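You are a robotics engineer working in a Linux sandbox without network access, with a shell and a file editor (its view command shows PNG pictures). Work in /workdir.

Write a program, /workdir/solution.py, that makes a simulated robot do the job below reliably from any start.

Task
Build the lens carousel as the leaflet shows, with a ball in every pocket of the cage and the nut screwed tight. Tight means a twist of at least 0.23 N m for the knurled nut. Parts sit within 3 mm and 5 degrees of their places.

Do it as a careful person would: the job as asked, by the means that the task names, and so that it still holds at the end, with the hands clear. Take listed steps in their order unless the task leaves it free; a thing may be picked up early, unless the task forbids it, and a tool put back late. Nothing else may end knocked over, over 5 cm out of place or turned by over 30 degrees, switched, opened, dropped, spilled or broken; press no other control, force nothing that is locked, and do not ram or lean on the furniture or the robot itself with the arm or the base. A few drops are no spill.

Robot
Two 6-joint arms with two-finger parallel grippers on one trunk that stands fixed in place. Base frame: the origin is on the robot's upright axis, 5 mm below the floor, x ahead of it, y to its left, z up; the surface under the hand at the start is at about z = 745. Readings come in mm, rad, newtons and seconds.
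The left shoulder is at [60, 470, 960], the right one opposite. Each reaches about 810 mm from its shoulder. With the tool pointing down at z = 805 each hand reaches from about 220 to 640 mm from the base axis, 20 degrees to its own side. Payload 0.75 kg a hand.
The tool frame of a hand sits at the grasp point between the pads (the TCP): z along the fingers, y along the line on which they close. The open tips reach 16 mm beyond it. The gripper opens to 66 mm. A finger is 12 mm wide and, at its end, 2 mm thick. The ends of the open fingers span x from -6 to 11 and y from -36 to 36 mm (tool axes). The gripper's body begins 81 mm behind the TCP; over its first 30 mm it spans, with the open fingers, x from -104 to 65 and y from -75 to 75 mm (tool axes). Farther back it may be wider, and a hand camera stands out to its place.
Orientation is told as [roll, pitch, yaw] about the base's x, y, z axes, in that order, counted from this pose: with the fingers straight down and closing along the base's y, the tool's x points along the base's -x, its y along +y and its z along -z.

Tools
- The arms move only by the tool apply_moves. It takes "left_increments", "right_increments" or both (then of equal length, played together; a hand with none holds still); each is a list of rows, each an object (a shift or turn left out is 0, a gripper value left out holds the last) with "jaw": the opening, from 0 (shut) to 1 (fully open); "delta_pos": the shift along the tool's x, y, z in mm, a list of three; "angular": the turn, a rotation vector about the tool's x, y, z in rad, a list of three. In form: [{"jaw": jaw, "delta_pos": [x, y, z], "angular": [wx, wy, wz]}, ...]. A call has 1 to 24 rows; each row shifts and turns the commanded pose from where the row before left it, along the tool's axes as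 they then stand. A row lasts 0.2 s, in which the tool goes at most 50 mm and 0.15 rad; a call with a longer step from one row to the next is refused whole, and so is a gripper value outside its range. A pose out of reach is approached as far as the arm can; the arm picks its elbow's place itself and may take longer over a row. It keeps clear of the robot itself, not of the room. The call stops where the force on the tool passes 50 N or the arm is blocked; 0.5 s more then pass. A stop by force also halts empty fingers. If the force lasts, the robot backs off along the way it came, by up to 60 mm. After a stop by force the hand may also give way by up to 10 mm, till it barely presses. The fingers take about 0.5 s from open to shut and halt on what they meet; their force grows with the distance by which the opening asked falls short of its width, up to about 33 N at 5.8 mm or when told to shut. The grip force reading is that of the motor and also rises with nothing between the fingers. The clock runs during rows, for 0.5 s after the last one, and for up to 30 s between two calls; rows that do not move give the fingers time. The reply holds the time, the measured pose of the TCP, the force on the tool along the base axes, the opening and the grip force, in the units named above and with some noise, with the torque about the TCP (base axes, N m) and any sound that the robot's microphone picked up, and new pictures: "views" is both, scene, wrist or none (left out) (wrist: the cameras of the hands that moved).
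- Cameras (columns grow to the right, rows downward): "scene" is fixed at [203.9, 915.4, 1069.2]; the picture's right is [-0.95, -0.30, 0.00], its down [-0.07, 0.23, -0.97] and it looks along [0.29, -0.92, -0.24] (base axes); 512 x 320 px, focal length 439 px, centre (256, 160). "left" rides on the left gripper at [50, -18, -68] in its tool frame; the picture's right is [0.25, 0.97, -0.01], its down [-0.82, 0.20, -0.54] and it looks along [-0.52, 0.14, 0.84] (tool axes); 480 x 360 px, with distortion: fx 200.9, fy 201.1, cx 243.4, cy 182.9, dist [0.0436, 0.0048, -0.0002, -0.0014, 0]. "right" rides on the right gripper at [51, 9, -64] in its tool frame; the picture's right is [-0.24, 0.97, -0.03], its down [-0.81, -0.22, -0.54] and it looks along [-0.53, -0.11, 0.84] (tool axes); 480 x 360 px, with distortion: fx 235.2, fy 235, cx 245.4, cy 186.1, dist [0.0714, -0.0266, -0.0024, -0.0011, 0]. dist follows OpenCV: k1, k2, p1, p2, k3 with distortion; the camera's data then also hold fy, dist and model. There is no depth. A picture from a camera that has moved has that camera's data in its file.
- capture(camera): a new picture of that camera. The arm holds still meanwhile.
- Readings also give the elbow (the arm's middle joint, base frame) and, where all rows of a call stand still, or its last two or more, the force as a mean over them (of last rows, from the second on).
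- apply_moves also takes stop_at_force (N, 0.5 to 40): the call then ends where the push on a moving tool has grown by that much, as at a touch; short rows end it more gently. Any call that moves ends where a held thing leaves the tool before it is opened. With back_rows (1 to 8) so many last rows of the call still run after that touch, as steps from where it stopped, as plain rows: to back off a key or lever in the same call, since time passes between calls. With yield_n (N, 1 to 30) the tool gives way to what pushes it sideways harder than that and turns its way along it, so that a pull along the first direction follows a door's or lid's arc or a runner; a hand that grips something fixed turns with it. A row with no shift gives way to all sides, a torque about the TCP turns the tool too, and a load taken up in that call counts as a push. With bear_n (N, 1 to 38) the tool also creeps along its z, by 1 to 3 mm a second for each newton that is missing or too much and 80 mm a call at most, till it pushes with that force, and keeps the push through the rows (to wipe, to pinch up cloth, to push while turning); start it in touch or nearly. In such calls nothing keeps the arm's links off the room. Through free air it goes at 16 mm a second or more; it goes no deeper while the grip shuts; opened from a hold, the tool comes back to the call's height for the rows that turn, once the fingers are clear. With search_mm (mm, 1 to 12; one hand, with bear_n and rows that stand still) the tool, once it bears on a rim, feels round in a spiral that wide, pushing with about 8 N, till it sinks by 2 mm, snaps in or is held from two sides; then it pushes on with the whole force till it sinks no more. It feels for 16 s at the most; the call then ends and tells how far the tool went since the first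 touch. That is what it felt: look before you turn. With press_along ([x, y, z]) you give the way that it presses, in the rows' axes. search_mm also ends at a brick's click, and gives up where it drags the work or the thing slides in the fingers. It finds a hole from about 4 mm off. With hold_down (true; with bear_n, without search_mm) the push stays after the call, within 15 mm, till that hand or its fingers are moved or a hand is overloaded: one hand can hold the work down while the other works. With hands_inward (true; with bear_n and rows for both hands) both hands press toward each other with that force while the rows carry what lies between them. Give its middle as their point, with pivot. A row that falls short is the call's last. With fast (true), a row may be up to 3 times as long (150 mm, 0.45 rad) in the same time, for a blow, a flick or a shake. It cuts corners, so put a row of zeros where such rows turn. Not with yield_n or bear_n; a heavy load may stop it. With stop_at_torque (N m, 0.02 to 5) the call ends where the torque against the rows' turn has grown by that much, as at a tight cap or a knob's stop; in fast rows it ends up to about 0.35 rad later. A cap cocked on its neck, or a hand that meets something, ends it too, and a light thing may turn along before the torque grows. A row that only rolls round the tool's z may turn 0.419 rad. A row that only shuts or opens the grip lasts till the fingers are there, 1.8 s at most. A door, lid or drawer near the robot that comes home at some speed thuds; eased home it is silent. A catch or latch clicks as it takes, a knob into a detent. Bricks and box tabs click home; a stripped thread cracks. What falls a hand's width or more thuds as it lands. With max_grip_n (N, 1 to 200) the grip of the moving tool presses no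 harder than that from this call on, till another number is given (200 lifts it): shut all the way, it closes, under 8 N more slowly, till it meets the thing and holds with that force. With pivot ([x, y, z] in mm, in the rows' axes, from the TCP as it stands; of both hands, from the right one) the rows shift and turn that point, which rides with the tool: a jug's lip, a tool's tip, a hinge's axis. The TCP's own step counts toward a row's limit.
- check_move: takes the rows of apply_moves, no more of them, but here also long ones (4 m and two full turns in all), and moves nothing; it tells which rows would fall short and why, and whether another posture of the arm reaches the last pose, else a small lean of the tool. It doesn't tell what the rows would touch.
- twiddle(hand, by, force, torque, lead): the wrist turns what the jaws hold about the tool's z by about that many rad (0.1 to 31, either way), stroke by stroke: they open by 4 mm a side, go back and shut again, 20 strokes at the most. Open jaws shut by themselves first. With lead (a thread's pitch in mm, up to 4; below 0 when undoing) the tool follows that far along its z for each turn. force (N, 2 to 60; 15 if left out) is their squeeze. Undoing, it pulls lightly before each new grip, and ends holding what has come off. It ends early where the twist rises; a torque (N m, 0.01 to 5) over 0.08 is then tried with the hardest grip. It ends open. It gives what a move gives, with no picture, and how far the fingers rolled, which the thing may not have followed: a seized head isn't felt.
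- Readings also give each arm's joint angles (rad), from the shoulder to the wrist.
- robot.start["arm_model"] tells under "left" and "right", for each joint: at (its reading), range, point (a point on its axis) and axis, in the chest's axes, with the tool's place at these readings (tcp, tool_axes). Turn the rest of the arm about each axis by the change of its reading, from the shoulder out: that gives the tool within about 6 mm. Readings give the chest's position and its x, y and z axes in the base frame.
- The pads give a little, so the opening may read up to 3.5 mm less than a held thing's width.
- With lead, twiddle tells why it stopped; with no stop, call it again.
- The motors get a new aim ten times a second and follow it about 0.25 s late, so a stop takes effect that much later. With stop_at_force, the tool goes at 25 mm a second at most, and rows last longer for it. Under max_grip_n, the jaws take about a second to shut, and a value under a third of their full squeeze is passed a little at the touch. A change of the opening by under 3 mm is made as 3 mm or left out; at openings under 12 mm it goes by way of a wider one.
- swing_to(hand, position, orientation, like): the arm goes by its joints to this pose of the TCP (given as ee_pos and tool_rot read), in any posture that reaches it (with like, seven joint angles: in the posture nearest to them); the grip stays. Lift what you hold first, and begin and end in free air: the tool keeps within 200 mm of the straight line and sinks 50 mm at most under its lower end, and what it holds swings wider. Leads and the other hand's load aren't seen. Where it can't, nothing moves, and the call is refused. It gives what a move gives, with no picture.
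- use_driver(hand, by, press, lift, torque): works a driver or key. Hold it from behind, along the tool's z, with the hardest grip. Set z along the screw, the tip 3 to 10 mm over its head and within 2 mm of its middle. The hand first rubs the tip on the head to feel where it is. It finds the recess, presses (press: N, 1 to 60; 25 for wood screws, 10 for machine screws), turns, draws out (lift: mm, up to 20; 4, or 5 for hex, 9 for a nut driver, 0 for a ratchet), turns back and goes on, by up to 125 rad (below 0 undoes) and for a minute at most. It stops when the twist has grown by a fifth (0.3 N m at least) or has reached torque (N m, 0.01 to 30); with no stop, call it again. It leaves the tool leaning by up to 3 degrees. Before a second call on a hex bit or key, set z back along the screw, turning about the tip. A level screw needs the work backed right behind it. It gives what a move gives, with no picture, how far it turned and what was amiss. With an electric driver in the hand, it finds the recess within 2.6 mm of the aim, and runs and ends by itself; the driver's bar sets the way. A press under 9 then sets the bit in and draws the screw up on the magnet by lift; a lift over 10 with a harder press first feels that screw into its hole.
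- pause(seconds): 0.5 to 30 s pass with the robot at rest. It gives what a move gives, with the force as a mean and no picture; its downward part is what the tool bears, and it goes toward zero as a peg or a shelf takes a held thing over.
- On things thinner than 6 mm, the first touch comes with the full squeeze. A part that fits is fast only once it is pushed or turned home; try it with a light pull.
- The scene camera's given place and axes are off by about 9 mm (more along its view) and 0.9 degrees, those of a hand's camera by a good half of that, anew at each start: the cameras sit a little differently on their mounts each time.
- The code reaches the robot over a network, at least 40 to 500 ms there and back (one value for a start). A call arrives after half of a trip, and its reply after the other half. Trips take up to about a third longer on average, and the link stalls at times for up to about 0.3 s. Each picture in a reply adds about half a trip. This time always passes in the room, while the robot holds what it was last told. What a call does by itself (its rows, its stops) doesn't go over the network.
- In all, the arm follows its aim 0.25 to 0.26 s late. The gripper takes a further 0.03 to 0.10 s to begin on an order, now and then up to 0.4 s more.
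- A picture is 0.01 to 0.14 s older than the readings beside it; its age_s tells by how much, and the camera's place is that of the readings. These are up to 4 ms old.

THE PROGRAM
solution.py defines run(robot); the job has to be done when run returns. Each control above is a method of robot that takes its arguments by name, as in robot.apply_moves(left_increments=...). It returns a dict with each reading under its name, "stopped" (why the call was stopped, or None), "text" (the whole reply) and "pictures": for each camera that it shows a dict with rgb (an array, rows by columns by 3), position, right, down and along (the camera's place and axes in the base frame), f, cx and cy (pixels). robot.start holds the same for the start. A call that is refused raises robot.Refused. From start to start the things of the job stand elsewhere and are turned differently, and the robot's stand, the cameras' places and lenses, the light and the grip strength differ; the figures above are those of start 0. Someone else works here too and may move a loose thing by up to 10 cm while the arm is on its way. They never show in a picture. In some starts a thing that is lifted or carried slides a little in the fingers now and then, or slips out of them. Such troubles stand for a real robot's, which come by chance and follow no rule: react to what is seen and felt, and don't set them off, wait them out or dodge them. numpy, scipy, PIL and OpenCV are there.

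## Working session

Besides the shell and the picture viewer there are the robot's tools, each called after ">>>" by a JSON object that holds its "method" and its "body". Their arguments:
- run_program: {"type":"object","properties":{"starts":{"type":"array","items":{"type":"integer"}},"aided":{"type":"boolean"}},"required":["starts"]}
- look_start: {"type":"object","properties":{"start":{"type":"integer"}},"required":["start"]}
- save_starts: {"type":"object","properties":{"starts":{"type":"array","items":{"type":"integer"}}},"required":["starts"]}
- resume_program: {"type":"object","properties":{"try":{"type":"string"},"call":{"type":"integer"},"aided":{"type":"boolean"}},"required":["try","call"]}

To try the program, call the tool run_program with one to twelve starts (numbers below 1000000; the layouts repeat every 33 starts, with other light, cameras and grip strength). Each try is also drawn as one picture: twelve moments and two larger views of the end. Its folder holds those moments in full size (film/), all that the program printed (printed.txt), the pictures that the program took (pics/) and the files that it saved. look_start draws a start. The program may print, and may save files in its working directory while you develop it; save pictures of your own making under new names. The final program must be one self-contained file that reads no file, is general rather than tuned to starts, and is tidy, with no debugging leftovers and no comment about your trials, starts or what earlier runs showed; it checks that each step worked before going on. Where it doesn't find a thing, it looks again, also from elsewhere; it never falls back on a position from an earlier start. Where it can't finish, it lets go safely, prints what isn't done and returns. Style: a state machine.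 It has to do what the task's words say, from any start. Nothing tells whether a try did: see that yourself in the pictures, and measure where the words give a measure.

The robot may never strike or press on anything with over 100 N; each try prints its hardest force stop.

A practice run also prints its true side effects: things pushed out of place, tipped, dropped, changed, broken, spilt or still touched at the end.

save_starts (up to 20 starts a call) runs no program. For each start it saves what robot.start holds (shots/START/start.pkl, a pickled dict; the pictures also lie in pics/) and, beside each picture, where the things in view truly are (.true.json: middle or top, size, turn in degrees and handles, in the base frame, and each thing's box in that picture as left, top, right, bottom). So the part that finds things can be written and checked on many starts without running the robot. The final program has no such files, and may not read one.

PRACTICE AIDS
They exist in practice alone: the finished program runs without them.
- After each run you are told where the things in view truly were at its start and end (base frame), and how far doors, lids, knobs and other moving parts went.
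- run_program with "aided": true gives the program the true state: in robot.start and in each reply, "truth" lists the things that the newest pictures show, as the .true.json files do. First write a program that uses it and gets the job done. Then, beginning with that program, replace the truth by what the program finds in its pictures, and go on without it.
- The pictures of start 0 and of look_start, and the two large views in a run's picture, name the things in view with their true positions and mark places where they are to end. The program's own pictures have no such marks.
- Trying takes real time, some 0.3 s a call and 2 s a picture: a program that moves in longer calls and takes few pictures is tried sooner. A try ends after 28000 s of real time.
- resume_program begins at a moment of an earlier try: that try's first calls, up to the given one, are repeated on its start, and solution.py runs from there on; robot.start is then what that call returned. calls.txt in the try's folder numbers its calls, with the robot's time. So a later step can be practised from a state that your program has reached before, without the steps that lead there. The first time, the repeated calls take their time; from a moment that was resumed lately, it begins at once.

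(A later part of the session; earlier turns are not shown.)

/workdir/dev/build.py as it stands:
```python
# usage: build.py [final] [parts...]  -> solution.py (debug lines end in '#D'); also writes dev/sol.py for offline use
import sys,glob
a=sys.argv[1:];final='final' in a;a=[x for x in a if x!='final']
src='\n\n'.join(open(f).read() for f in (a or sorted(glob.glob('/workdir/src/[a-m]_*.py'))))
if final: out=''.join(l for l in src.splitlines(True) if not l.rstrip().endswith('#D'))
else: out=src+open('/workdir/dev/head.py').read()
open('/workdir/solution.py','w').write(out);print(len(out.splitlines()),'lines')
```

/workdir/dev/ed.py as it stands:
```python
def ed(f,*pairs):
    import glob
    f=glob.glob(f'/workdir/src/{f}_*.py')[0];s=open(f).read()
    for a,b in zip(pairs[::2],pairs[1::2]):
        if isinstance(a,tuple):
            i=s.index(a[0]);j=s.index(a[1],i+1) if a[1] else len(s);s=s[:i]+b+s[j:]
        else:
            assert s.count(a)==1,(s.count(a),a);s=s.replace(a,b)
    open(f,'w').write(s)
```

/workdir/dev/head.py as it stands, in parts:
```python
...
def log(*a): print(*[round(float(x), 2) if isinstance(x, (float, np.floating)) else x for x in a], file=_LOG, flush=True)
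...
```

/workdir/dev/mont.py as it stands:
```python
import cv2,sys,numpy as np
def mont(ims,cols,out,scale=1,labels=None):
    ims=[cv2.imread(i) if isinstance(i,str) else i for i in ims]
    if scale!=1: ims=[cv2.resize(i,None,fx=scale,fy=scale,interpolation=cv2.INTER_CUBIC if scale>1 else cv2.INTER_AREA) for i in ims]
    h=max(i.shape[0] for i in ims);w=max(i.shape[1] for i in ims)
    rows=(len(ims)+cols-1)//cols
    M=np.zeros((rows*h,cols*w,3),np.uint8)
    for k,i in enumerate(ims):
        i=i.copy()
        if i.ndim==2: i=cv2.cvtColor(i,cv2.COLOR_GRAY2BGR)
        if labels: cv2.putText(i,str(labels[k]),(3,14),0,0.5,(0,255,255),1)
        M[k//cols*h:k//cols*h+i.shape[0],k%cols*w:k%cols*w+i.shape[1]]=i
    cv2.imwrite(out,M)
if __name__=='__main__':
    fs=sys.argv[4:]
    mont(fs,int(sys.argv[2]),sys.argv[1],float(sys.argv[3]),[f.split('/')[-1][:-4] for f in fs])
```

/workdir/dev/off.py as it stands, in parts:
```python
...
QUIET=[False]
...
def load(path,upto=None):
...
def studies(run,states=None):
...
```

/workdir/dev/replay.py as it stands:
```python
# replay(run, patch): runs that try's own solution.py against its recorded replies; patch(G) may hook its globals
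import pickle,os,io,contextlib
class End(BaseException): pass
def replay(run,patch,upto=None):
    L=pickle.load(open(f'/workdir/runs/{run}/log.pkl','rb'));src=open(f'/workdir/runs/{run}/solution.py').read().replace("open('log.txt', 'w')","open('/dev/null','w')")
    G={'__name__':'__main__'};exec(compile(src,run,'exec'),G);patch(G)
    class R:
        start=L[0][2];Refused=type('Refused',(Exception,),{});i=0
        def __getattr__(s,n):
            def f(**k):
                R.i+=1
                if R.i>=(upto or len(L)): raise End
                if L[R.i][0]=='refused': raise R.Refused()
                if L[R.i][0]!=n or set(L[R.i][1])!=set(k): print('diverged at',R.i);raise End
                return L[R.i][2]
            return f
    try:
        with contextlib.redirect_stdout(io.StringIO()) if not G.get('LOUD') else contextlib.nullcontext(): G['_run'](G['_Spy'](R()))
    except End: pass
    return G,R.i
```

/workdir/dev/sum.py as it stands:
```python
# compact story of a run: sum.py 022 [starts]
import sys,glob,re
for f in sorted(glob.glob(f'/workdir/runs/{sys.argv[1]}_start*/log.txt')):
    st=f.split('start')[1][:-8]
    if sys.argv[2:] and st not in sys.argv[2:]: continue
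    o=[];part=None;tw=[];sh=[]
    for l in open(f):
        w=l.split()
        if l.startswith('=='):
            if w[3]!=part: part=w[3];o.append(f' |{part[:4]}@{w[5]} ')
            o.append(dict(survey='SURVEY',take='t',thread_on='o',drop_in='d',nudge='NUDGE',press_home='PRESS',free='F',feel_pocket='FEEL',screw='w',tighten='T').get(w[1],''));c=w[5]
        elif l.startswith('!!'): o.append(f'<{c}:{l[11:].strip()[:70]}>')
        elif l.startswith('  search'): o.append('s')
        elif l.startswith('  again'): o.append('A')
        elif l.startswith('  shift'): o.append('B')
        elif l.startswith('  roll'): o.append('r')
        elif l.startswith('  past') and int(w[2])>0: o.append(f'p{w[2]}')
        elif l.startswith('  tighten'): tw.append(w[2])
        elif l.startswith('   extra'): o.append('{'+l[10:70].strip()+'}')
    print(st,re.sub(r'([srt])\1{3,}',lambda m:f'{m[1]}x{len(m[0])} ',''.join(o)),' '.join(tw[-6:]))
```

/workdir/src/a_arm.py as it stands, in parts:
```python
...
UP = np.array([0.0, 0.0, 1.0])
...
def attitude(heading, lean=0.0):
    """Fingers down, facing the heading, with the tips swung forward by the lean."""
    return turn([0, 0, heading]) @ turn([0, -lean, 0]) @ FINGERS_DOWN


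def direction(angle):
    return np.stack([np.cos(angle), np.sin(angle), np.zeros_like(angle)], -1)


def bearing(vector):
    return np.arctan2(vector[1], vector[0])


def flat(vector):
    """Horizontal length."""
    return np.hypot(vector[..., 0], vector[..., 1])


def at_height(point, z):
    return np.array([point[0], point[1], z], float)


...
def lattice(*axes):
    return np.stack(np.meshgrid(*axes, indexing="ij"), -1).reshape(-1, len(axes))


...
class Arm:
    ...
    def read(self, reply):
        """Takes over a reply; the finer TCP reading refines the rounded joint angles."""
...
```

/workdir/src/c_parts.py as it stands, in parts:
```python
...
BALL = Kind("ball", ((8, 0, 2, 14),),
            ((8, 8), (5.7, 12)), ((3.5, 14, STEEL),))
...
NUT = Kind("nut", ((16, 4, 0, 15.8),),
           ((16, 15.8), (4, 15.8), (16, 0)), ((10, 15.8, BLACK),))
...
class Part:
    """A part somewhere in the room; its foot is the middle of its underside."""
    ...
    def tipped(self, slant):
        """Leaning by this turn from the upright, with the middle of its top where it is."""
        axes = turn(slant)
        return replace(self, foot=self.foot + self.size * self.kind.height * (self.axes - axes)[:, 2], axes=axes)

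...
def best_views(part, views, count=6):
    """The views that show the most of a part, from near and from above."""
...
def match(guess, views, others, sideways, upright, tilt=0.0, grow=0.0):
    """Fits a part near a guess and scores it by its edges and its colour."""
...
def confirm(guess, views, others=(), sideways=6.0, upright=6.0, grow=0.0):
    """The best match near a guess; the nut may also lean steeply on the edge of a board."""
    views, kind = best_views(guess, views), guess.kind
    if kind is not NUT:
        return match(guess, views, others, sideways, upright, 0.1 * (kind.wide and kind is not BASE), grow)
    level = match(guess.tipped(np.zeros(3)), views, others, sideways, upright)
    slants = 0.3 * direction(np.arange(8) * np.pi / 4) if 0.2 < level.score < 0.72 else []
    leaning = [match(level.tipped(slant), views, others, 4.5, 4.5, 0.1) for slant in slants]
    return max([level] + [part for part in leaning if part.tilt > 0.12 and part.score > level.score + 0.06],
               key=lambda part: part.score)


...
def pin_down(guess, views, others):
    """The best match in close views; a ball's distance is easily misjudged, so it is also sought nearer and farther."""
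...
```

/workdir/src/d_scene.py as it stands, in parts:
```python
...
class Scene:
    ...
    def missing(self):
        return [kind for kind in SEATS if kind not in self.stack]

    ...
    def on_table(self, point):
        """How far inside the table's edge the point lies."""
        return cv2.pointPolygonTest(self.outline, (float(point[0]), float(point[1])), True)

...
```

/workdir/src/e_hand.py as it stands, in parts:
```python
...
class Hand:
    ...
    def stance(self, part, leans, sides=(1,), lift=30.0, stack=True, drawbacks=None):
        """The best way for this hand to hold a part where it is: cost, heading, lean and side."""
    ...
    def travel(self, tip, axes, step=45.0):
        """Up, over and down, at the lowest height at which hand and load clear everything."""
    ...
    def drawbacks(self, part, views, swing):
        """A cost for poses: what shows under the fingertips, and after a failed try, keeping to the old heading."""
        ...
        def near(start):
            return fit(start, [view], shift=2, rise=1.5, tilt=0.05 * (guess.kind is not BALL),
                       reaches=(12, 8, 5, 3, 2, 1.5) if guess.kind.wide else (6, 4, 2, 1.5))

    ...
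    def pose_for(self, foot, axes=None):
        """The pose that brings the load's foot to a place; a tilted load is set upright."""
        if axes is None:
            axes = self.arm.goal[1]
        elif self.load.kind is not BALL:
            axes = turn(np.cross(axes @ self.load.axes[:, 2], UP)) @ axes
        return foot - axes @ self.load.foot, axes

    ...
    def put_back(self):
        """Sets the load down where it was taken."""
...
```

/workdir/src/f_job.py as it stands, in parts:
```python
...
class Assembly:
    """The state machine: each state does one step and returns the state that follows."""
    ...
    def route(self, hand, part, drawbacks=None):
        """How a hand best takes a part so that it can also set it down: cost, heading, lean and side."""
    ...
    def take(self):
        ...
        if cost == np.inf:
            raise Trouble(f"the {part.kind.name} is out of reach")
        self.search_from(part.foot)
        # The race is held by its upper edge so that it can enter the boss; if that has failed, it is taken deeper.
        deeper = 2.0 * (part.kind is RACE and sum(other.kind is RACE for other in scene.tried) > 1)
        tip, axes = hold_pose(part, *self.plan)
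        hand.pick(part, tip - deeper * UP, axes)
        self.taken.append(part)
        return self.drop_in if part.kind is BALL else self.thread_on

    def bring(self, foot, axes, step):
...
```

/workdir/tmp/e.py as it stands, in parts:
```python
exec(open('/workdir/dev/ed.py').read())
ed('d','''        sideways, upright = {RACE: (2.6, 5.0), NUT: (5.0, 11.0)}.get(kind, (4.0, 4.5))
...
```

View /workdir/tmp/m.png

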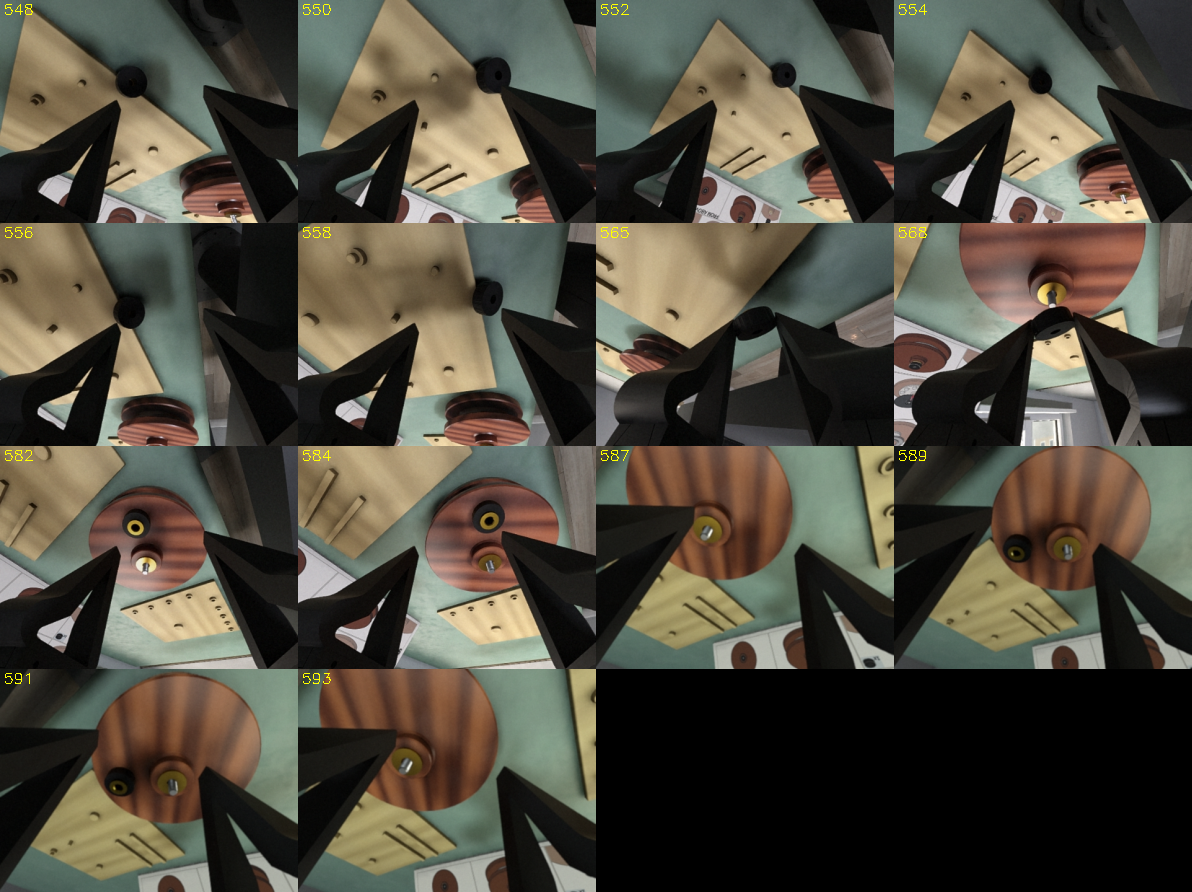

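```bash
cd /workdir && cat > tmp/ns.py <<'EOF'
import glob,re,numpy as np
num=lambda s:[float(x) for x in re.findall(r'-?\d+\.?\d*(?:e-?\d+)?',s)]
A={}
for f in sorted(glob.glob('/workdir/runs/0*_start*/log.txt')):
    run=f.split('/')[3]
    if int(run[:3])<23: continue
    L=open(f).read().split('\n')
    for i,l in enumerate(L):
      for nm in ('nut','bush','washer'):
        if l.startswith('  close '+nm):
            n=num(l);o=[];g=None;past=None
            for m in L[i+1:i+120]:
                if m.startswith(('== inspect','== search','== choose')): break
                if m.startswith('  load'): k=num(m);o.append((round(np.linalg.norm(k[:3]),1),k[7]))
                if m.startswith('  grip'): g=num(m)[0]
                if m.startswith('  past'): past=num(m)[0]
            if o: A.setdefault(nm,[]).append((n[7],g,min(x[1] for x in o),max(x[0] for x in o)))
            tt=n[12] if len(n)>12 else None
            if n[6]>3 or (tt and tt>3) or nm=='nut' and (n[7]<.6 or o and min(x[1] for x in o)<.35): print(nm,run,'L',int(run.split('start')[1])%33,'tilt',n[6],'true',tt,'score',n[7],'grip',g,o,past)
for nm,a in A.items(): print(nm,len(a));print(np.percentile(a,[0,2,10,50,90,98,100],axis=0).T.round(2))
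EOF
python tmp/ns.py
```

```text
nut 023_start49 L 16 tilt 0.0 true 13.0 score 0.56 grip -1.81 [(np.float64(1.8), 0.47), (np.float64(1.3), 0.7)] 0.0
nut 023_start54 L 21 tilt 0.0 true 15.0 score 0.57 grip -1.44 [(np.float64(0.6), 0.36), (np.float64(1.2), 0.62)] 0.0
nut 024_start64 L 31 tilt 0.0 true None score 0.31 grip None [] None
nut 024_start64 L 31 tilt 0.0 true None score 0.36 grip None [] None
nut 024_start64 L 31 tilt 0.0 true None score 0.27 grip None [] None
nut 024_start64 L 31 tilt 0.0 true None score 0.32 grip None [] None
nut 024_start64 L 31 tilt 0.0 true None score 0.29 grip None [] None
nut 024_start64 L 31 tilt 0.0 true None score 0.36 grip None [] None
nut 024_start64 L 31 tilt 0.0 true None score 0.31 grip None [] None
nut 024_start64 L 31 tilt 0.0 true None score 0.37 grip None [] None
nut 024_start64 L 31 tilt 0.0 true None score 0.3 grip None [] None
nut 024_start65 L 32 tilt 0.0 true None score 0.52 grip None [] None
nut 024_start65 L 32 tilt 0.0 true None score 0.53 grip None [] None
nut 024_start65 L 32 tilt 0.0 true None score 0.46 grip None [] None
nut 024_start65 L 32 tilt 0.0 true None score 0.51 grip None [] None
nut 024_start65 L 32 tilt 0.0 true None score 0.48 grip None [] None
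nut 024_start65 L 32 tilt 0.0 true None score 0.44 grip None [] None
nut 024_start65 L 32 tilt 0.0 true None score 0.55 grip None [] None
nut 024_start65 L 32 tilt 0.0 true None score 0.58 grip None [] None
nut 024_start65 L 32 tilt 0.0 true None score 0.46 grip None [] None
nut 024_start65 L 32 tilt 0.0 true None score 0.5 grip None [] None
nut 024_start65 L 32 tilt 0.0 true None score 0.56 grip None [] None
nut 024_start65 L 32 tilt 0.0 true None score 0.47 grip None [] None
nut 024_start65 L 32 tilt 0.0 true None score 0.53 grip None [] None
nut 024_start65 L 32 tilt 0.0 true None score 0.54 grip None [] None
nut 027_start64 L 31 tilt 24.5 true 34.0 score 0.61 grip -1.5 [(np.float64(0.4), 0.38), (np.float64(0.7), 0.43)] 1.0
nut 027_start65 L 32 tilt 15.08 true 15.0 score 0.54 grip -0.5 [(np.float64(0.4), 0.56), (np.float64(0.4), 0.78)] None
nut 027_start65 L 32 tilt 17.37 true 14.0 score 0.67 grip -0.3 [(np.float64(0.5), 0.61), (np.float64(0.3), 0.79)] 1.0
nut 027_start82 L 16 tilt 17.99 true None score 0.69 grip -0.98 [(np.float64(4.5), 0.43), (np.float64(0.3), 0.59)] 1.0
nut 027_start87 L 21 tilt 17.48 true None score 0.61 grip -1.12 [(np.float64(5.5), 0.42), (np.float64(0.6), 0.64)] 0.0
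nut 027_start97 L 31 tilt 28.67 true None score 0.49 grip -1.94 [(np.float64(2.0), 0.43), (np.float64(1.4), 0.63)] 0.0
nut 027_start98 L 32 tilt 0.0 true 17.0 score 0.4 grip None [] None
nut 027_start98 L 32 tilt 17.0 true 17.0 score 0.59 grip -1.06 [(np.float64(0.8), 0.58), (np.float64(0.2), 0.78)] 0.0
nut 028_start79 L 13 tilt 0.0 true None score 0.47 grip None [] None
nut 028_start82 L 16 tilt 16.24 true None score 0.64 grip -1.71 [(np.float64(0.4), 0.56), (np.float64(0.4), 0.7)] 2.0
nut 034_start107 L 8 tilt 0.0 true None score 0.62 grip -2.21 [(np.float64(5.5), 0.32), (np.float64(0.4), 0.43), (np.float64(0.3), 0.39)] 0.0
nut 035_start120 L 21 tilt 17.35 true None score 0.74 grip -1.76 [(np.float64(1.2), 0.61), (np.float64(0.6), 0.67)] 4.0
nut 036_start131 L 32 tilt 15.45 true None score 0.74 grip -0.73 [(np.float64(0.5), 0.53), (np.float64(0.4), 0.79)] 1.0
nut 036_start163 L 31 tilt 21.85 true None score 0.46 grip None [] None
nut 036_start163 L 31 tilt 20.62 true None score 0.39 grip 0.25 [(np.float64(6.2), 0.26), (np.float64(7.5), 0.27)] 2.0
bush 97
[[ 0.55  0.61  0.69  0.79  0.85  0.86  0.86]
 [-2.1  -2.06 -1.95 -1.25 -0.94 -0.74 -0.67]
 [ 0.4   0.44  0.52  0.71  0.76  0.77  0.82]
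 [ 0.2   0.3   0.4   0.8   1.7   2.29  3.8 ]]
washer 89
[[ 0.48  0.63  0.71  0.77  0.81  0.83  0.85]
 [-3.25 -3.17 -2.91 -1.61 -0.92 -0.79 -0.66]
 [ 0.36  0.44  0.54  0.67  0.77  0.79  0.81]
 [ 0.1   0.1   0.2   0.6   1.12  1.77  2.7 ]]
nut 88
[[ 0.39  0.53  0.63  0.73  0.8   0.83  0.84]
 [-2.38 -2.35 -2.22 -1.38 -0.97 -0.45  0.25]
 [ 0.26  0.34  0.41  0.56  0.62  0.66  0.68]
 [ 0.1   0.17  0.3   0.6   1.66  5.5   7.5 ]]
```

```bash
cd /workdir && export OMP_NUM_THREADS=1 && (python dev/dump.py 036_start163 & python dev/dump.py 036_start131 035_start120; wait); cat > tmp/nw.py <<'EOF'
exec(open('/workdir/dev/off.py').read())
QUIET[0]=True
def confirm2(guess, views, others=(), sideways=6.0, upright=6.0):
    views=best_views(guess,views)
    level = match(guess.tipped(np.zeros(3)), views, others, sideways, upright)
    slants = [t*direction(a) for t,a in lattice([0.28,0.55],np.arange(8) * np.pi / 4)] if 0.2 < level.score < 0.72 else []
    leaning = [match(level.tipped(slant), views, others, 4.5, 4.5, 0.1) for slant in slants]
    if leaning:
        b=max(leaning,key=lambda p:p.score);leaning.append(match(b,views,others,3,3,0.1))
    return max([level] + [part for part in leaning if part.tilt > 0.12 and part.score > level.score + 0.06],key=lambda part: part.score)
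for f in sorted(glob.glob('/workdir/tmp/st_0*.pkl')):
    run=f.split('st_')[1][:-4]
    if run<'022': continue
    n=0
    for s in studies(run,['take']):
        sc=s.scene
        if not sc.missing or sc.missing[0] is not NUT: continue
        n+=1
        if n>3: break
        lead=min((p for p in sc.loose if p.kind is NUT),key=lambda p:flat(p.foot-s.point));o=sc.near(lead)
        a=confirm(lead,s.views,o,7.5,6);b=confirm2(lead,s.views,o,7.5,6)
        if a.tilt+b.tilt>.01: print(run,*[f'| {p.score:.2f} tilt {np.degrees(p.tilt):.0f} to {np.degrees(bearing(p.axes[:,2])):.0f} {p.foot-sc.table*UP}' for p in (a,b)],[t[:4]-[0,0,sc.table,0] for t in s.T.get('nut',[])])
EOF
python tmp/nw.py
```

```text
036_start131 802 54
036_start163 1309 191
035_start120 753 44
022_start49 | 0.71 tilt 15 to 175 [ 314.6 -344.7   -0.3] | 0.71 tilt 15 to 175 [ 314.6 -344.7   -0.3] [array([ 307. , -348. ,   -4.8,   13. ])]
023_start49 | 0.70 tilt 15 to -176 [ 316.8 -343.1   -1.2] | 0.70 tilt 15 to -175 [ 316.6 -343.    -1.1] [array([ 308. , -348. ,   -7.2,   13. ])]
023_start54 | 0.70 tilt 16 to 180 [ 322.9 -331.8    4.5] | 0.70 tilt 15 to -180 [ 322.8 -331.8    4.6] [array([ 321. , -330. ,    5.8,   15. ])]
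024_start64 | 0.58 tilt 25 to 177 [ 280.8 -147.5    2.9] | 0.68 tilt 34 to -180 [ 283.1 -147.6    3.6] []
024_start64 | 0.50 tilt 23 to 171 [ 284.6 -152.    -2.5] | 0.55 tilt 33 to 175 [ 284.7 -149.8    1.1] []
024_start64 | 0.63 tilt 30 to 177 [ 282.7 -148.7    1.9] | 0.67 tilt 34 to 179 [ 283.3 -148.2    2.6] []
024_start65 | 0.61 tilt 15 to -136 [ 225.2 -345.     1.4] | 0.61 tilt 15 to -136 [ 225.2 -345.1    1.4] []
024_start65 | 0.69 tilt 19 to -104 [ 223.3 -343.5    2.7] | 0.69 tilt 19 to -104 [ 223.4 -343.5    2.6] []
024_start65 | 0.52 tilt 16 to -133 [ 225.1 -345.     1.9] | 0.52 tilt 15 to -134 [ 225.1 -345.1    1.8] []
027_start82 | 0.69 tilt 18 to -178 [ 317.8 -343.4    2.6] | 0.69 tilt 18 to -178 [ 317.7 -343.4    2.6] []
027_start87 | 0.61 tilt 17 to -176 [ 328.  -332.5    3.4] | 0.61 tilt 18 to -174 [ 328.1 -332.3    3.4] []
027_start97 | 0.49 tilt 29 to 176 [ 281.1 -149.6    2.2] | 0.62 tilt 37 to 178 [ 282.5 -148.6    3.7] []
027_start98 | 0.59 tilt 17 to -119 [ 223.6 -345.3    3.3] | 0.59 tilt 17 to -118 [ 223.6 -345.5    3.7] [array([ 224. , -345. ,    2.1,   17. ])]
035_start120 | 0.74 tilt 17 to -167 [ 323.7 -331.9    4.5] | 0.74 tilt 17 to -168 [ 323.7 -331.9    4.5] []
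036_start131 | 0.74 tilt 15 to -126 [ 226.1 -343.3    3.3] | 0.74 tilt 15 to -126 [ 226.1 -343.3    3.2] []
036_start163 | 0.46 tilt 22 to -150 [ 277.2 -145.5    6. ] | 0.62 tilt 41 to -178 [ 281.9 -146.8    6.4] []
036_start163 | 0.39 tilt 21 to 180 [ 277.3 -147.6    5.6] | 0.58 tilt 41 to -179 [ 281.5 -146.4    5.9] []
```

```bash
cd /workdir && python - <<'EOF'
exec(open('/workdir/dev/ed.py').read())
ed('c', '''    slants = 0.3 * direction(np.arange(8) * np.pi / 4) if 0.2 < level.score < 0.72 else []
    leaning = [match(level.tipped(slant), views, others, 4.5, 4.5, 0.1) for slant in slants]
''', '''    slants = lattice([0.28, 0.55], np.arange(8) * np.pi / 4) if 0.2 < level.score < 0.72 else []
    leaning = [match(level.tipped(tilt * direction(angle)), views, others, 4.5, 4.5, 0.1) for tilt, angle in slants]
''')
ed('f', '''        return self.drop_in if part.kind is BALL else self.thread_on
''', '''        if part.kind is NUT and part.tilt > 0.4:
            return self.lay_flat
        return self.drop_in if part.kind is BALL else self.thread_on

    def lay_flat(self):
        """Sets a nut that leaned steeply on a board down beside it, where it can be taken squarely."""
        hand, leaning = self.hand, self.taken[-1]
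        foot = at_height(leaning.foot + 28 * direction(bearing(leaning.axes[:, 2])), self.scene.table + 2)
        nut = Part(NUT, foot, leaning.size)
        cost, heading, lean, _ = hand.stance(nut, [self.plan[1]])
        if cost == np.inf or self.scene.on_table(foot) < NUT.radius:
            log('  no room', cost, self.scene.on_table(foot))  #D
            return self.thread_on
        hand.source = nut, attitude(heading, lean)
        hand.travel(*hand.pose_for(foot + 20 * UP, hand.source[1]), step=20)
        hand.put_back()
        return self.choose
''')
EOF
sed -i "s/feel_pocket='FEEL',/feel_pocket='FEEL',lay_flat='FLAT',/" dev/sum.py
cat > tmp/lf.py <<'EOF'
exec(open('/workdir/dev/off.py').read())
QUIET[0]=True
for run in ('036_start163','027_start97','024_start64'):
    L=pickle.load(open(f'/workdir/runs/{run}/log.pkl','rb'));rb=types.SimpleNamespace(start=L[0][2]);del L
    s=next(s for s in studies(run,['take']) if s.scene.missing[0] is NUT);sc=s.scene
    job=Assembly(rb);job.scene=sc
    for h in job.hands: h.scene=sc
    lead=next(p for p in sc.loose if p.kind is NUT);p=pin_down(lead,s.views,sc.near(lead));sc.loose=[p];h=job.hands[0]
    r=job.route(h,p,h.drawbacks(p,s.views,0));sc.loose=[]
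    foot=at_height(p.foot+28*direction(bearing(p.axes[:,2])),sc.table+2)
    print(run,np.degrees(p.tilt),np.round(r,2).tolist(),foot,np.round(h.stance(Part(NUT,foot,p.size),[r[2]]),2).tolist(),sc.on_table(foot))
EOF
python tmp/lf.py; python dev/build.py
```

```text
036_start163 38.498754770101264 [0.93, 2.97, 0.48, 1.0] [ 253.2 -147.8  753. ] [0.24, 1.83, 0.48, 1.0] 46.91224415011625
027_start97 36.757379356249395 [1.13, 2.57, 0.64, 1.0] [ 254.5 -147.8  750. ] [0.42, 1.83, 0.64, 1.0] 49.522913998758845
024_start64 33.990837988623355 [1.11, 2.57, 0.64, 1.0] [ 255.1 -147.7  750. ] [0.42, 1.83, 0.64, 1.0] 48.26393127441406
1995 lines
```

>>> {"method": "run_program", "body": {"starts": [196,229,262,135,136,137,138,139,140,155], "aided": false}}

```text
start 196: the program ran to its end; ended at 1751 s after 1082 calls; force stops 0; side effects: none; picture: runs/037_start196/film.png
truly, at the start (base frame, mm): spindle base middle [432.0, 135.0, 789.0], turned -70.0 degrees; grooved race middle [477.0, -40.0, 768.0], turned -110.0 degrees; bronze bush middle [388.0, -129.0, 778.0], turned 52.0 degrees; ball cage middle [517.0, -260.0, 762.0], turned 105.0 degrees; steel ball middle [334.0, 420.0, 765.0], turned 0.0 degrees; steel ball middle [338.0, 310.0, 765.0], turned -65.0 degrees; steel ball middle [342.0, 502.0, 765.0], turned 0.0 degrees; steel ball middle [292.0, 459.0, 771.0], turned 112.0 degrees; steel ball middle [288.0, 331.0, 769.0], turned -93.0 degrees; steel ball middle [292.0, 291.0, 765.0], turned 94.0 degrees; steel ball middle [383.0, 311.0, 765.0], turned 1.0 degrees; steel ball middle [551.0, 295.0, 756.0], turned -27.0 degrees; steel ball middle [417.0, 307.0, 765.0], turned -109.0 degrees; thrust disc middle [348.0, -47.0, 763.0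], turned 173.0 degrees; acacia platter middle [424.0, 418.0, 769.0], turned -168.0 degrees; brass washer middle [378.0, -214.0, 765.0], turned -108.0 degrees
truly, at the end (base frame, mm): spindle base middle [310.0, 123.0, 789.0], turned -73.0 degrees; grooved race middle [309.0, 122.0, 768.0], turned -69.0 degrees; bronze bush middle [355.0, -121.0, 764.0], turned 71.0 degrees; ball cage middle [517.0, -260.0, 762.0], turned 105.0 degrees; steel ball middle [334.0, 420.0, 765.0], turned 0.0 degrees; steel ball middle [338.0, 310.0, 765.0], turned -65.0 degrees; steel ball middle [342.0, 502.0, 765.0], turned 0.0 degrees; steel ball middle [292.0, 459.0, 771.0], turned 112.0 degrees; steel ball middle [288.0, 331.0, 769.0], turned -93.0 degrees; steel ball middle [292.0, 291.0, 765.0], turned 94.0 degrees; steel ball middle [383.0, 311.0, 765.0], turned 1.0 degrees; steel ball middle [551.0, 295.0, 756.0], turned -27.0 degrees; steel ball middle [417.0, 307.0, 765.0], turned -109.0 degrees; thrust disc middle [348.0, -47.0, 763.0], turned 173.0 degrees; acacia platter middle [424.0, 418.0, 769.0], turned -168.0 degrees; brass washer middle [378.0, -214.0, 765.0], turned -108.0 degrees
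Not done: the bush is not in place; the cage is not in place; the ball is not in place; the disc is not in place; the platter is not in place; the washer is not in place; the nut is not in place; the nut is not tight
The last trouble was: stopped in row 2 (right hand): the held thing left the tool; the commanded pose is now the measured one

start 229: the program ran to its end; ended at 1473 s after 855 calls; force stops 0; side effects: none; picture: runs/037_start229/film.png
truly, at the start (base frame, mm): spindle base middle [432.0, 135.0, 789.0], turned -70.0 degrees; grooved race middle [477.0, -40.0, 768.0], turned -110.0 degrees; bronze bush middle [388.0, -129.0, 778.0], turned 52.0 degrees; ball cage middle [517.0, -260.0, 762.0], turned 105.0 degrees; steel ball middle [334.0, 420.0, 765.0], turned 27.0 degrees; steel ball middle [338.0, 310.0, 765.0], turned -65.0 degrees; steel ball middle [350.0, 516.0, 765.0], turned -84.0 degrees; steel ball middle [292.0, 459.0, 771.0], turned 112.0 degrees; steel ball middle [288.0, 331.0, 769.0], turned -93.0 degrees; steel ball middle [292.0, 291.0, 765.0], turned 94.0 degrees; steel ball middle [383.0, 311.0, 765.0], turned 1.0 degrees; steel ball middle [551.0, 295.0, 756.0], turned -27.0 degrees; steel ball middle [417.0, 307.0, 765.0], turned -109.0 degrees; thrust disc middle [348.0, -47.0, 763.0], turned 173.0 degrees; acacia platter middle [424.0, 418.0, 769.0], turned -168.0 degrees; brass washer middle [378.0, -214.0, 765.0], turned -108.0 degrees
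truly, at the end (base frame, mm): spindle base middle [312.0, 122.0, 789.0], turned -69.0 degrees; grooved race middle [312.0, 121.0, 768.0], turned -163.0 degrees; ball cage middle [312.0, 121.0, 777.0], turned 144.0 degrees; acacia platter middle [313.0, 122.0, 799.0], turned 136.0 degrees; brass washer middle [312.0, 122.0, 814.0], turned -139.0 degrees; knurled nut middle [312.0, 122.0, 823.0], turned -100.0 degrees; platter board middle [399.0, 398.0, 757.0], turned -93.0 degrees
The carousel is built and the nut is tight.

start 262: the program ran to its end; ended at 884 s after 683 calls; force stops 0; side effects: none; picture: runs/037_start262/film.png
truly, at the start (base frame, mm): spindle base middle [432.0, 135.0, 789.0], turned -70.0 degrees; grooved race middle [477.0, -40.0, 768.0], turned -110.0 degrees; bronze bush middle [388.0, -129.0, 778.0], turned 52.0 degrees; ball cage middle [517.0, -260.0, 762.0], turned 105.0 degrees; steel ball middle [334.0, 421.0, 765.0], turned 0.0 degrees; steel ball middle [338.0, 310.0, 765.0], turned -65.0 degrees; steel ball middle [343.0, 504.0, 765.0], turned -21.0 degrees; steel ball middle [292.0, 459.0, 771.0], turned 112.0 degrees; steel ball middle [288.0, 331.0, 769.0], turned -93.0 degrees; steel ball middle [291.0, 291.0, 765.0], turned 94.0 degrees; steel ball middle [383.0, 311.0, 765.0], turned 1.0 degrees; steel ball middle [551.0, 295.0, 756.0], turned -27.0 degrees; steel ball middle [417.0, 307.0, 765.0], turned -109.0 degrees; thrust disc middle [348.0, -47.0, 763.0], turned 173.0 degrees; acacia platter middle [424.0, 418.0, 769.0], turned -168.0 degrees; brass washer middle [378.0, -214.0, 765.0], turned -108.0 degrees
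truly, at the end (base frame, mm): spindle base middle [305.0, 124.0, 789.0], turned -68.0 degrees; grooved race middle [305.0, 125.0, 768.0], turned -70.0 degrees; ball cage middle [305.0, 124.0, 777.0], turned 144.0 degrees; acacia platter middle [305.0, 124.0, 799.0], turned 142.0 degrees; brass washer middle [305.0, 124.0, 814.0], turned -61.0 degrees; knurled nut middle [305.0, 124.0, 823.0], turned -60.0 degrees; platter board middle [399.0, 398.0, 757.0], turned -93.0 degrees
The carousel is built and the nut is tight.

start 135: the program ran to its end; ended at 881 s after 691 calls; force stops 0; side effects: none; picture: runs/037_start135/film.png
truly, at the start (base frame, mm): spindle base middle [491.0, -1.0, 792.0], turned -42.0 degrees; grooved race middle [503.0, -212.0, 769.0], turned 112.0 degrees; bronze bush middle [288.0, -279.0, 781.0], turned 93.0 degrees; ball cage middle [553.0, -420.0, 765.0], turned -12.0 degrees; steel ball middle [352.0, 418.0, 766.0], turned 60.0 degrees; steel ball middle [386.0, 341.0, 766.0], turned -50.0 degrees; steel ball middle [367.0, 288.0, 766.0], turned 128.0 degrees; steel ball middle [320.0, 172.0, 766.0], turned 137.0 degrees; steel ball middle [365.0, 260.0, 766.0], turned -177.0 degrees; steel ball middle [382.0, 179.0, 766.0], turned 4.0 degrees; steel ball middle [345.0, 221.0, 766.0], turned -139.0 degrees; steel ball middle [521.0, 137.0, 766.0], turned 157.0 degrees; steel ball middle [624.0, 217.0, 757.0], turned -67.0 degrees; thrust disc middle [363.0, -194.0, 764.0], turned 7.0 degrees; acacia platter middle [491.0, 286.0, 771.0], turned -90.0 degrees; brass washer middle [377.0, -380.0, 767.0], turned -75.0 degrees
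truly, at the end (base frame, mm): spindle base middle [374.0, 34.0, 792.0], turned -65.0 degrees; grooved race middle [374.0, 33.0, 769.0], turned 71.0 degrees; acacia platter middle [374.0, 33.0, 803.0], turned -133.0 degrees; brass washer middle [374.0, 34.0, 820.0], turned -46.0 degrees; knurled nut middle [374.0, 34.0, 830.0], turned 49.0 degrees; bearing board middle [427.0, -274.0, 760.0], turned -95.0 degrees; platter board middle [458.0, 270.0, 757.0], turned -99.0 degrees
The carousel is built and the nut is tight.

start 136: the program ran to its end; ended at 974 s after 738 calls; force stops 0; side effects: none; picture: runs/037_start136/film.png
truly, at the start (base frame, mm): spindle base middle [428.0, -30.0, 782.0], turned -87.0 degrees; grooved race middle [438.0, -224.0, 760.0], turned 79.0 degrees; bronze bush middle [307.0, -267.0, 771.0], turned 121.0 degrees; ball cage middle [422.0, -400.0, 756.0], turned 171.0 degrees; steel ball middle [398.0, 155.0, 758.0], turned 91.0 degrees; steel ball middle [562.0, 79.0, 758.0], turned -178.0 degrees; steel ball middle [360.0, 240.0, 758.0], turned 33.0 degrees; steel ball middle [591.0, 200.0, 758.0], turned 92.0 degrees; steel ball middle [342.0, 135.0, 758.0], turned -36.0 degrees; steel ball middle [428.0, 121.0, 763.0], turned -21.0 degrees; steel ball middle [374.0, 314.0, 762.0], turned -175.0 degrees; steel ball middle [431.0, 222.0, 758.0], turned -41.0 degrees; steel ball middle [364.0, 205.0, 758.0], turned 61.0 degrees; thrust disc middle [317.0, -166.0, 755.0], turned 32.0 degrees; acacia platter middle [549.0, 339.0, 762.0], turned 133.0 degrees; brass washer middle [269.0, -334.0, 758.0], turned -102.0 degrees
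truly, at the end (base frame, mm): spindle base middle [365.0, 14.0, 782.0], turned -85.0 degrees; grooved race middle [366.0, 14.0, 760.0], turned 137.0 degrees; acacia platter middle [365.0, 14.0, 792.0], turned 91.0 degrees; brass washer middle [366.0, 14.0, 808.0], turned -77.0 degrees; knurled nut middle [365.0, 14.0, 817.0], turned 55.0 degrees; bearing board middle [348.0, -257.0, 752.0], turned -115.0 degrees; platter board middle [469.0, 230.0, 749.0], turned -102.0 degrees
The carousel is built and the nut is tight.

start 137: the program ran to its end; ended at 885 s after 679 calls; force stops 0; side effects: none; picture: runs/037_start137/film.png
truly, at the start (base frame, mm): spindle base middle [420.0, 128.0, 784.0], turned -75.0 degrees; grooved race middle [507.0, -56.0, 762.0], turned 76.0 degrees; bronze bush middle [300.0, -242.0, 764.0], turned 152.0 degrees; ball cage middle [518.0, -193.0, 758.0], turned -152.0 degrees; steel ball middle [295.0, 497.0, 759.0], turned 140.0 degrees; steel ball middle [258.0, 454.0, 759.0], turned 65.0 degrees; steel ball middle [298.0, 387.0, 759.0], turned -18.0 degrees; steel ball middle [315.0, 362.0, 759.0], turned -86.0 degrees; steel ball middle [294.0, 293.0, 759.0], turned 155.0 degrees; steel ball middle [526.0, 395.0, 759.0], turned 115.0 degrees; steel ball middle [287.0, 257.0, 759.0], turned -105.0 degrees; steel ball middle [509.0, 330.0, 759.0], turned -49.0 degrees; steel ball middle [420.0, 240.0, 750.0], turned -118.0 degrees; thrust disc middle [372.0, -62.0, 757.0], turned -84.0 degrees; acacia platter middle [413.0, 422.0, 764.0], turned -4.0 degrees; brass washer middle [413.0, -235.0, 760.0], turned -102.0 degrees
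truly, at the end (base frame, mm): spindle base middle [314.0, 105.0, 784.0], turned -48.0 degrees; grooved race middle [314.0, 104.0, 762.0], turned 119.0 degrees; ball cage middle [313.0, 105.0, 772.0], turned -117.0 degrees; acacia platter middle [314.0, 105.0, 795.0], turned -55.0 degrees; brass washer middle [313.0, 105.0, 810.0], turned -136.0 degrees; knurled nut middle [314.0, 105.0, 820.0], turned -6.0 degrees; platter board middle [390.0, 397.0, 751.0], turned -85.0 degrees
The carousel is built and the nut is tight.

start 138: the program ran to its end; ended at 853 s after 684 calls; force stops 0; side effects: none; picture: runs/037_start138/film.png
truly, at the start (base frame, mm): spindle base middle [450.0, 158.0, 774.0], turned -90.0 degrees; grooved race middle [494.0, -42.0, 753.0], turned -95.0 degrees; bronze bush middle [309.0, -179.0, 764.0], turned 125.0 degrees; ball cage middle [539.0, -235.0, 749.0], turned -18.0 degrees; steel ball middle [317.0, 513.0, 750.0], turned 149.0 degrees; steel ball middle [347.0, 363.0, 750.0], turned -108.0 degrees; steel ball middle [311.0, 409.0, 750.0], turned 111.0 degrees; steel ball middle [338.0, 326.0, 750.0], turned -92.0 degrees; steel ball middle [370.0, 300.0, 750.0], turned -105.0 degrees; steel ball middle [494.0, 345.0, 750.0], turned -21.0 degrees; steel ball middle [453.0, 345.0, 750.0], turned -23.0 degrees; steel ball middle [580.0, 411.0, 742.0], turned 21.0 degrees; thrust disc middle [362.0, -35.0, 748.0], turned 62.0 degrees; acacia platter middle [443.0, 462.0, 755.0], turned -49.0 degrees; brass washer middle [385.0, -204.0, 751.0], turned -72.0 degrees; knurled nut middle [318.0, -226.0, 750.0], turned 160.0 degrees
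truly, at the end (base frame, mm): spindle base middle [334.0, 130.0, 774.0], turned -87.0 degrees; grooved race middle [333.0, 131.0, 753.0], turned -53.0 degrees; ball cage middle [334.0, 131.0, 762.0], turned 20.0 degrees; acacia platter middle [334.0, 131.0, 784.0], turned -99.0 degrees; brass washer middle [334.0, 131.0, 799.0], turned -84.0 degrees; knurled nut middle [334.0, 130.0, 809.0], turned 172.0 degrees; platter board middle [421.0, 437.0, 742.0], turned -82.0 degrees
The carousel is built and the nut is tight.

start 139: the program ran to its end; ended at 1024 s after 677 calls; force stops 0; side effects: none; picture: runs/037_start139/film.png
truly, at the start (base frame, mm): spindle base middle [419.0, 118.0, 787.0], turned -99.0 degrees; grooved race middle [470.0, -68.0, 765.0], turned -88.0 degrees; bronze bush middle [328.0, -206.0, 776.0], turned 109.0 degrees; ball cage middle [579.0, -259.0, 760.0], turned -2.0 degrees; steel ball middle [384.0, 496.0, 762.0], turned 109.0 degrees; steel ball middle [553.0, 335.0, 762.0], turned -115.0 degrees; steel ball middle [323.0, 441.0, 762.0], turned 2.0 degrees; steel ball middle [339.0, 362.0, 762.0], turned 141.0 degrees; steel ball middle [304.0, 305.0, 762.0], turned 54.0 degrees; steel ball middle [371.0, 285.0, 762.0], turned -19.0 degrees; steel ball middle [487.0, 279.0, 762.0], turned -142.0 degrees; steel ball middle [437.0, 250.0, 762.0], turned -7.0 degrees; steel ball middle [547.0, 281.0, 762.0], turned 104.0 degrees; thrust disc middle [340.0, -113.0, 759.0], turned 123.0 degrees; acacia platter middle [452.0, 406.0, 767.0], turned -64.0 degrees; brass washer middle [425.0, -277.0, 762.0], turned -67.0 degrees
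truly, at the end (base frame, mm): spindle base middle [343.0, 70.0, 787.0], turned -93.0 degrees; grooved race middle [343.0, 69.0, 765.0], turned -115.0 degrees; ball cage middle [343.0, 69.0, 775.0], turned 36.0 degrees; acacia platter middle [343.0, 70.0, 798.0], turned -110.0 degrees; brass washer middle [343.0, 69.0, 815.0], turned -94.0 degrees; knurled nut middle [343.0, 70.0, 825.0], turned -62.0 degrees; platter board middle [422.0, 387.0, 753.0], turned -97.0 degrees; bearing board middle [429.0, -161.0, 756.0], turned -72.0 degrees
The carousel is built and the nut is tight.

start 140: the program ran to its end; ended at 960 s after 701 calls; force stops 0; side effects: none; picture: runs/037_start140/film.png
truly, at the start (base frame, mm): spindle base middle [429.0, 242.0, 791.0], turned -87.0 degrees; grooved race middle [498.0, 36.0, 769.0], turned -96.0 degrees; bronze bush middle [278.0, -69.0, 771.0], turned 54.0 degrees; ball cage middle [558.0, -137.0, 765.0], turned 46.0 degrees; steel ball middle [285.0, 508.0, 766.0], turned 17.0 degrees; steel ball middle [279.0, 472.0, 766.0], turned 0.0 degrees; steel ball middle [502.0, 462.0, 766.0], turned -168.0 degrees; steel ball middle [416.0, 378.0, 772.0], turned 5.0 degrees; steel ball middle [290.0, 435.0, 766.0], turned -6.0 degrees; steel ball middle [277.0, 374.0, 766.0], turned 45.0 degrees; steel ball middle [317.0, 351.0, 766.0], turned -92.0 degrees; steel ball middle [501.0, 395.0, 766.0], turned -163.0 degrees; steel ball middle [363.0, 372.0, 772.0], turned -89.0 degrees; thrust disc middle [360.0, 26.0, 764.0], turned -21.0 degrees; acacia platter middle [395.0, 505.0, 771.0], turned -142.0 degrees; brass washer middle [400.0, -143.0, 767.0], turned -106.0 degrees
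truly, at the end (base frame, mm): spindle base middle [310.0, 194.0, 791.0], turned -90.0 degrees; grooved race middle [311.0, 195.0, 769.0], turned -148.0 degrees; ball cage middle [310.0, 195.0, 779.0], turned 100.0 degrees; acacia platter middle [310.0, 195.0, 801.0], turned 162.0 degrees; brass washer middle [310.0, 194.0, 816.0], turned -136.0 degrees; knurled nut middle [310.0, 194.0, 825.0], turned 29.0 degrees; platter board middle [371.0, 483.0, 758.0], turned -90.0 degrees
The carousel is built and the nut is tight.

start 155: the program ran to its end; ended at 1047 s after 790 calls; force stops 0; side effects: none; picture: runs/037_start155/film.png
truly, at the start (base frame, mm): spindle base middle [526.0, 97.0, 790.0], turned -84.0 degrees; grooved race middle [511.0, -74.0, 768.0], turned -72.0 degrees; bronze bush middle [344.0, -285.0, 779.0], turned -13.0 degrees; ball cage middle [546.0, -293.0, 762.0], turned 77.0 degrees; steel ball middle [419.0, 438.0, 765.0], turned -162.0 degrees; steel ball middle [431.0, 415.0, 770.0], turned -93.0 degrees; steel ball middle [474.0, 416.0, 765.0], turned -71.0 degrees; steel ball middle [412.0, 313.0, 765.0], turned -31.0 degrees; steel ball middle [618.0, 254.0, 765.0], turned 75.0 degrees; steel ball middle [653.0, 243.0, 765.0], turned 111.0 degrees; steel ball middle [525.0, 219.0, 765.0], turned -98.0 degrees; steel ball middle [454.0, 258.0, 765.0], turned -119.0 degrees; steel ball middle [640.0, 210.0, 765.0], turned -117.0 degrees; thrust disc middle [375.0, -87.0, 763.0], turned 148.0 degrees; acacia platter middle [562.0, 368.0, 770.0], turned 158.0 degrees; brass washer middle [419.0, -255.0, 766.0], turned 66.0 degrees
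truly, at the end (base frame, mm): spindle base middle [409.0, 83.0, 790.0], turned -36.0 degrees; grooved race middle [409.0, 84.0, 768.0], turned -28.0 degrees; ball cage middle [409.0, 83.0, 778.0], turned 116.0 degrees; acacia platter middle [408.0, 84.0, 800.0], turned 132.0 degrees; brass washer middle [408.0, 83.0, 815.0], turned 36.0 degrees; knurled nut middle [409.0, 83.0, 825.0], turned -112.0 degrees; platter board middle [536.0, 349.0, 757.0], turned -93.0 degrees
The carousel is built and the nut is tight.
```

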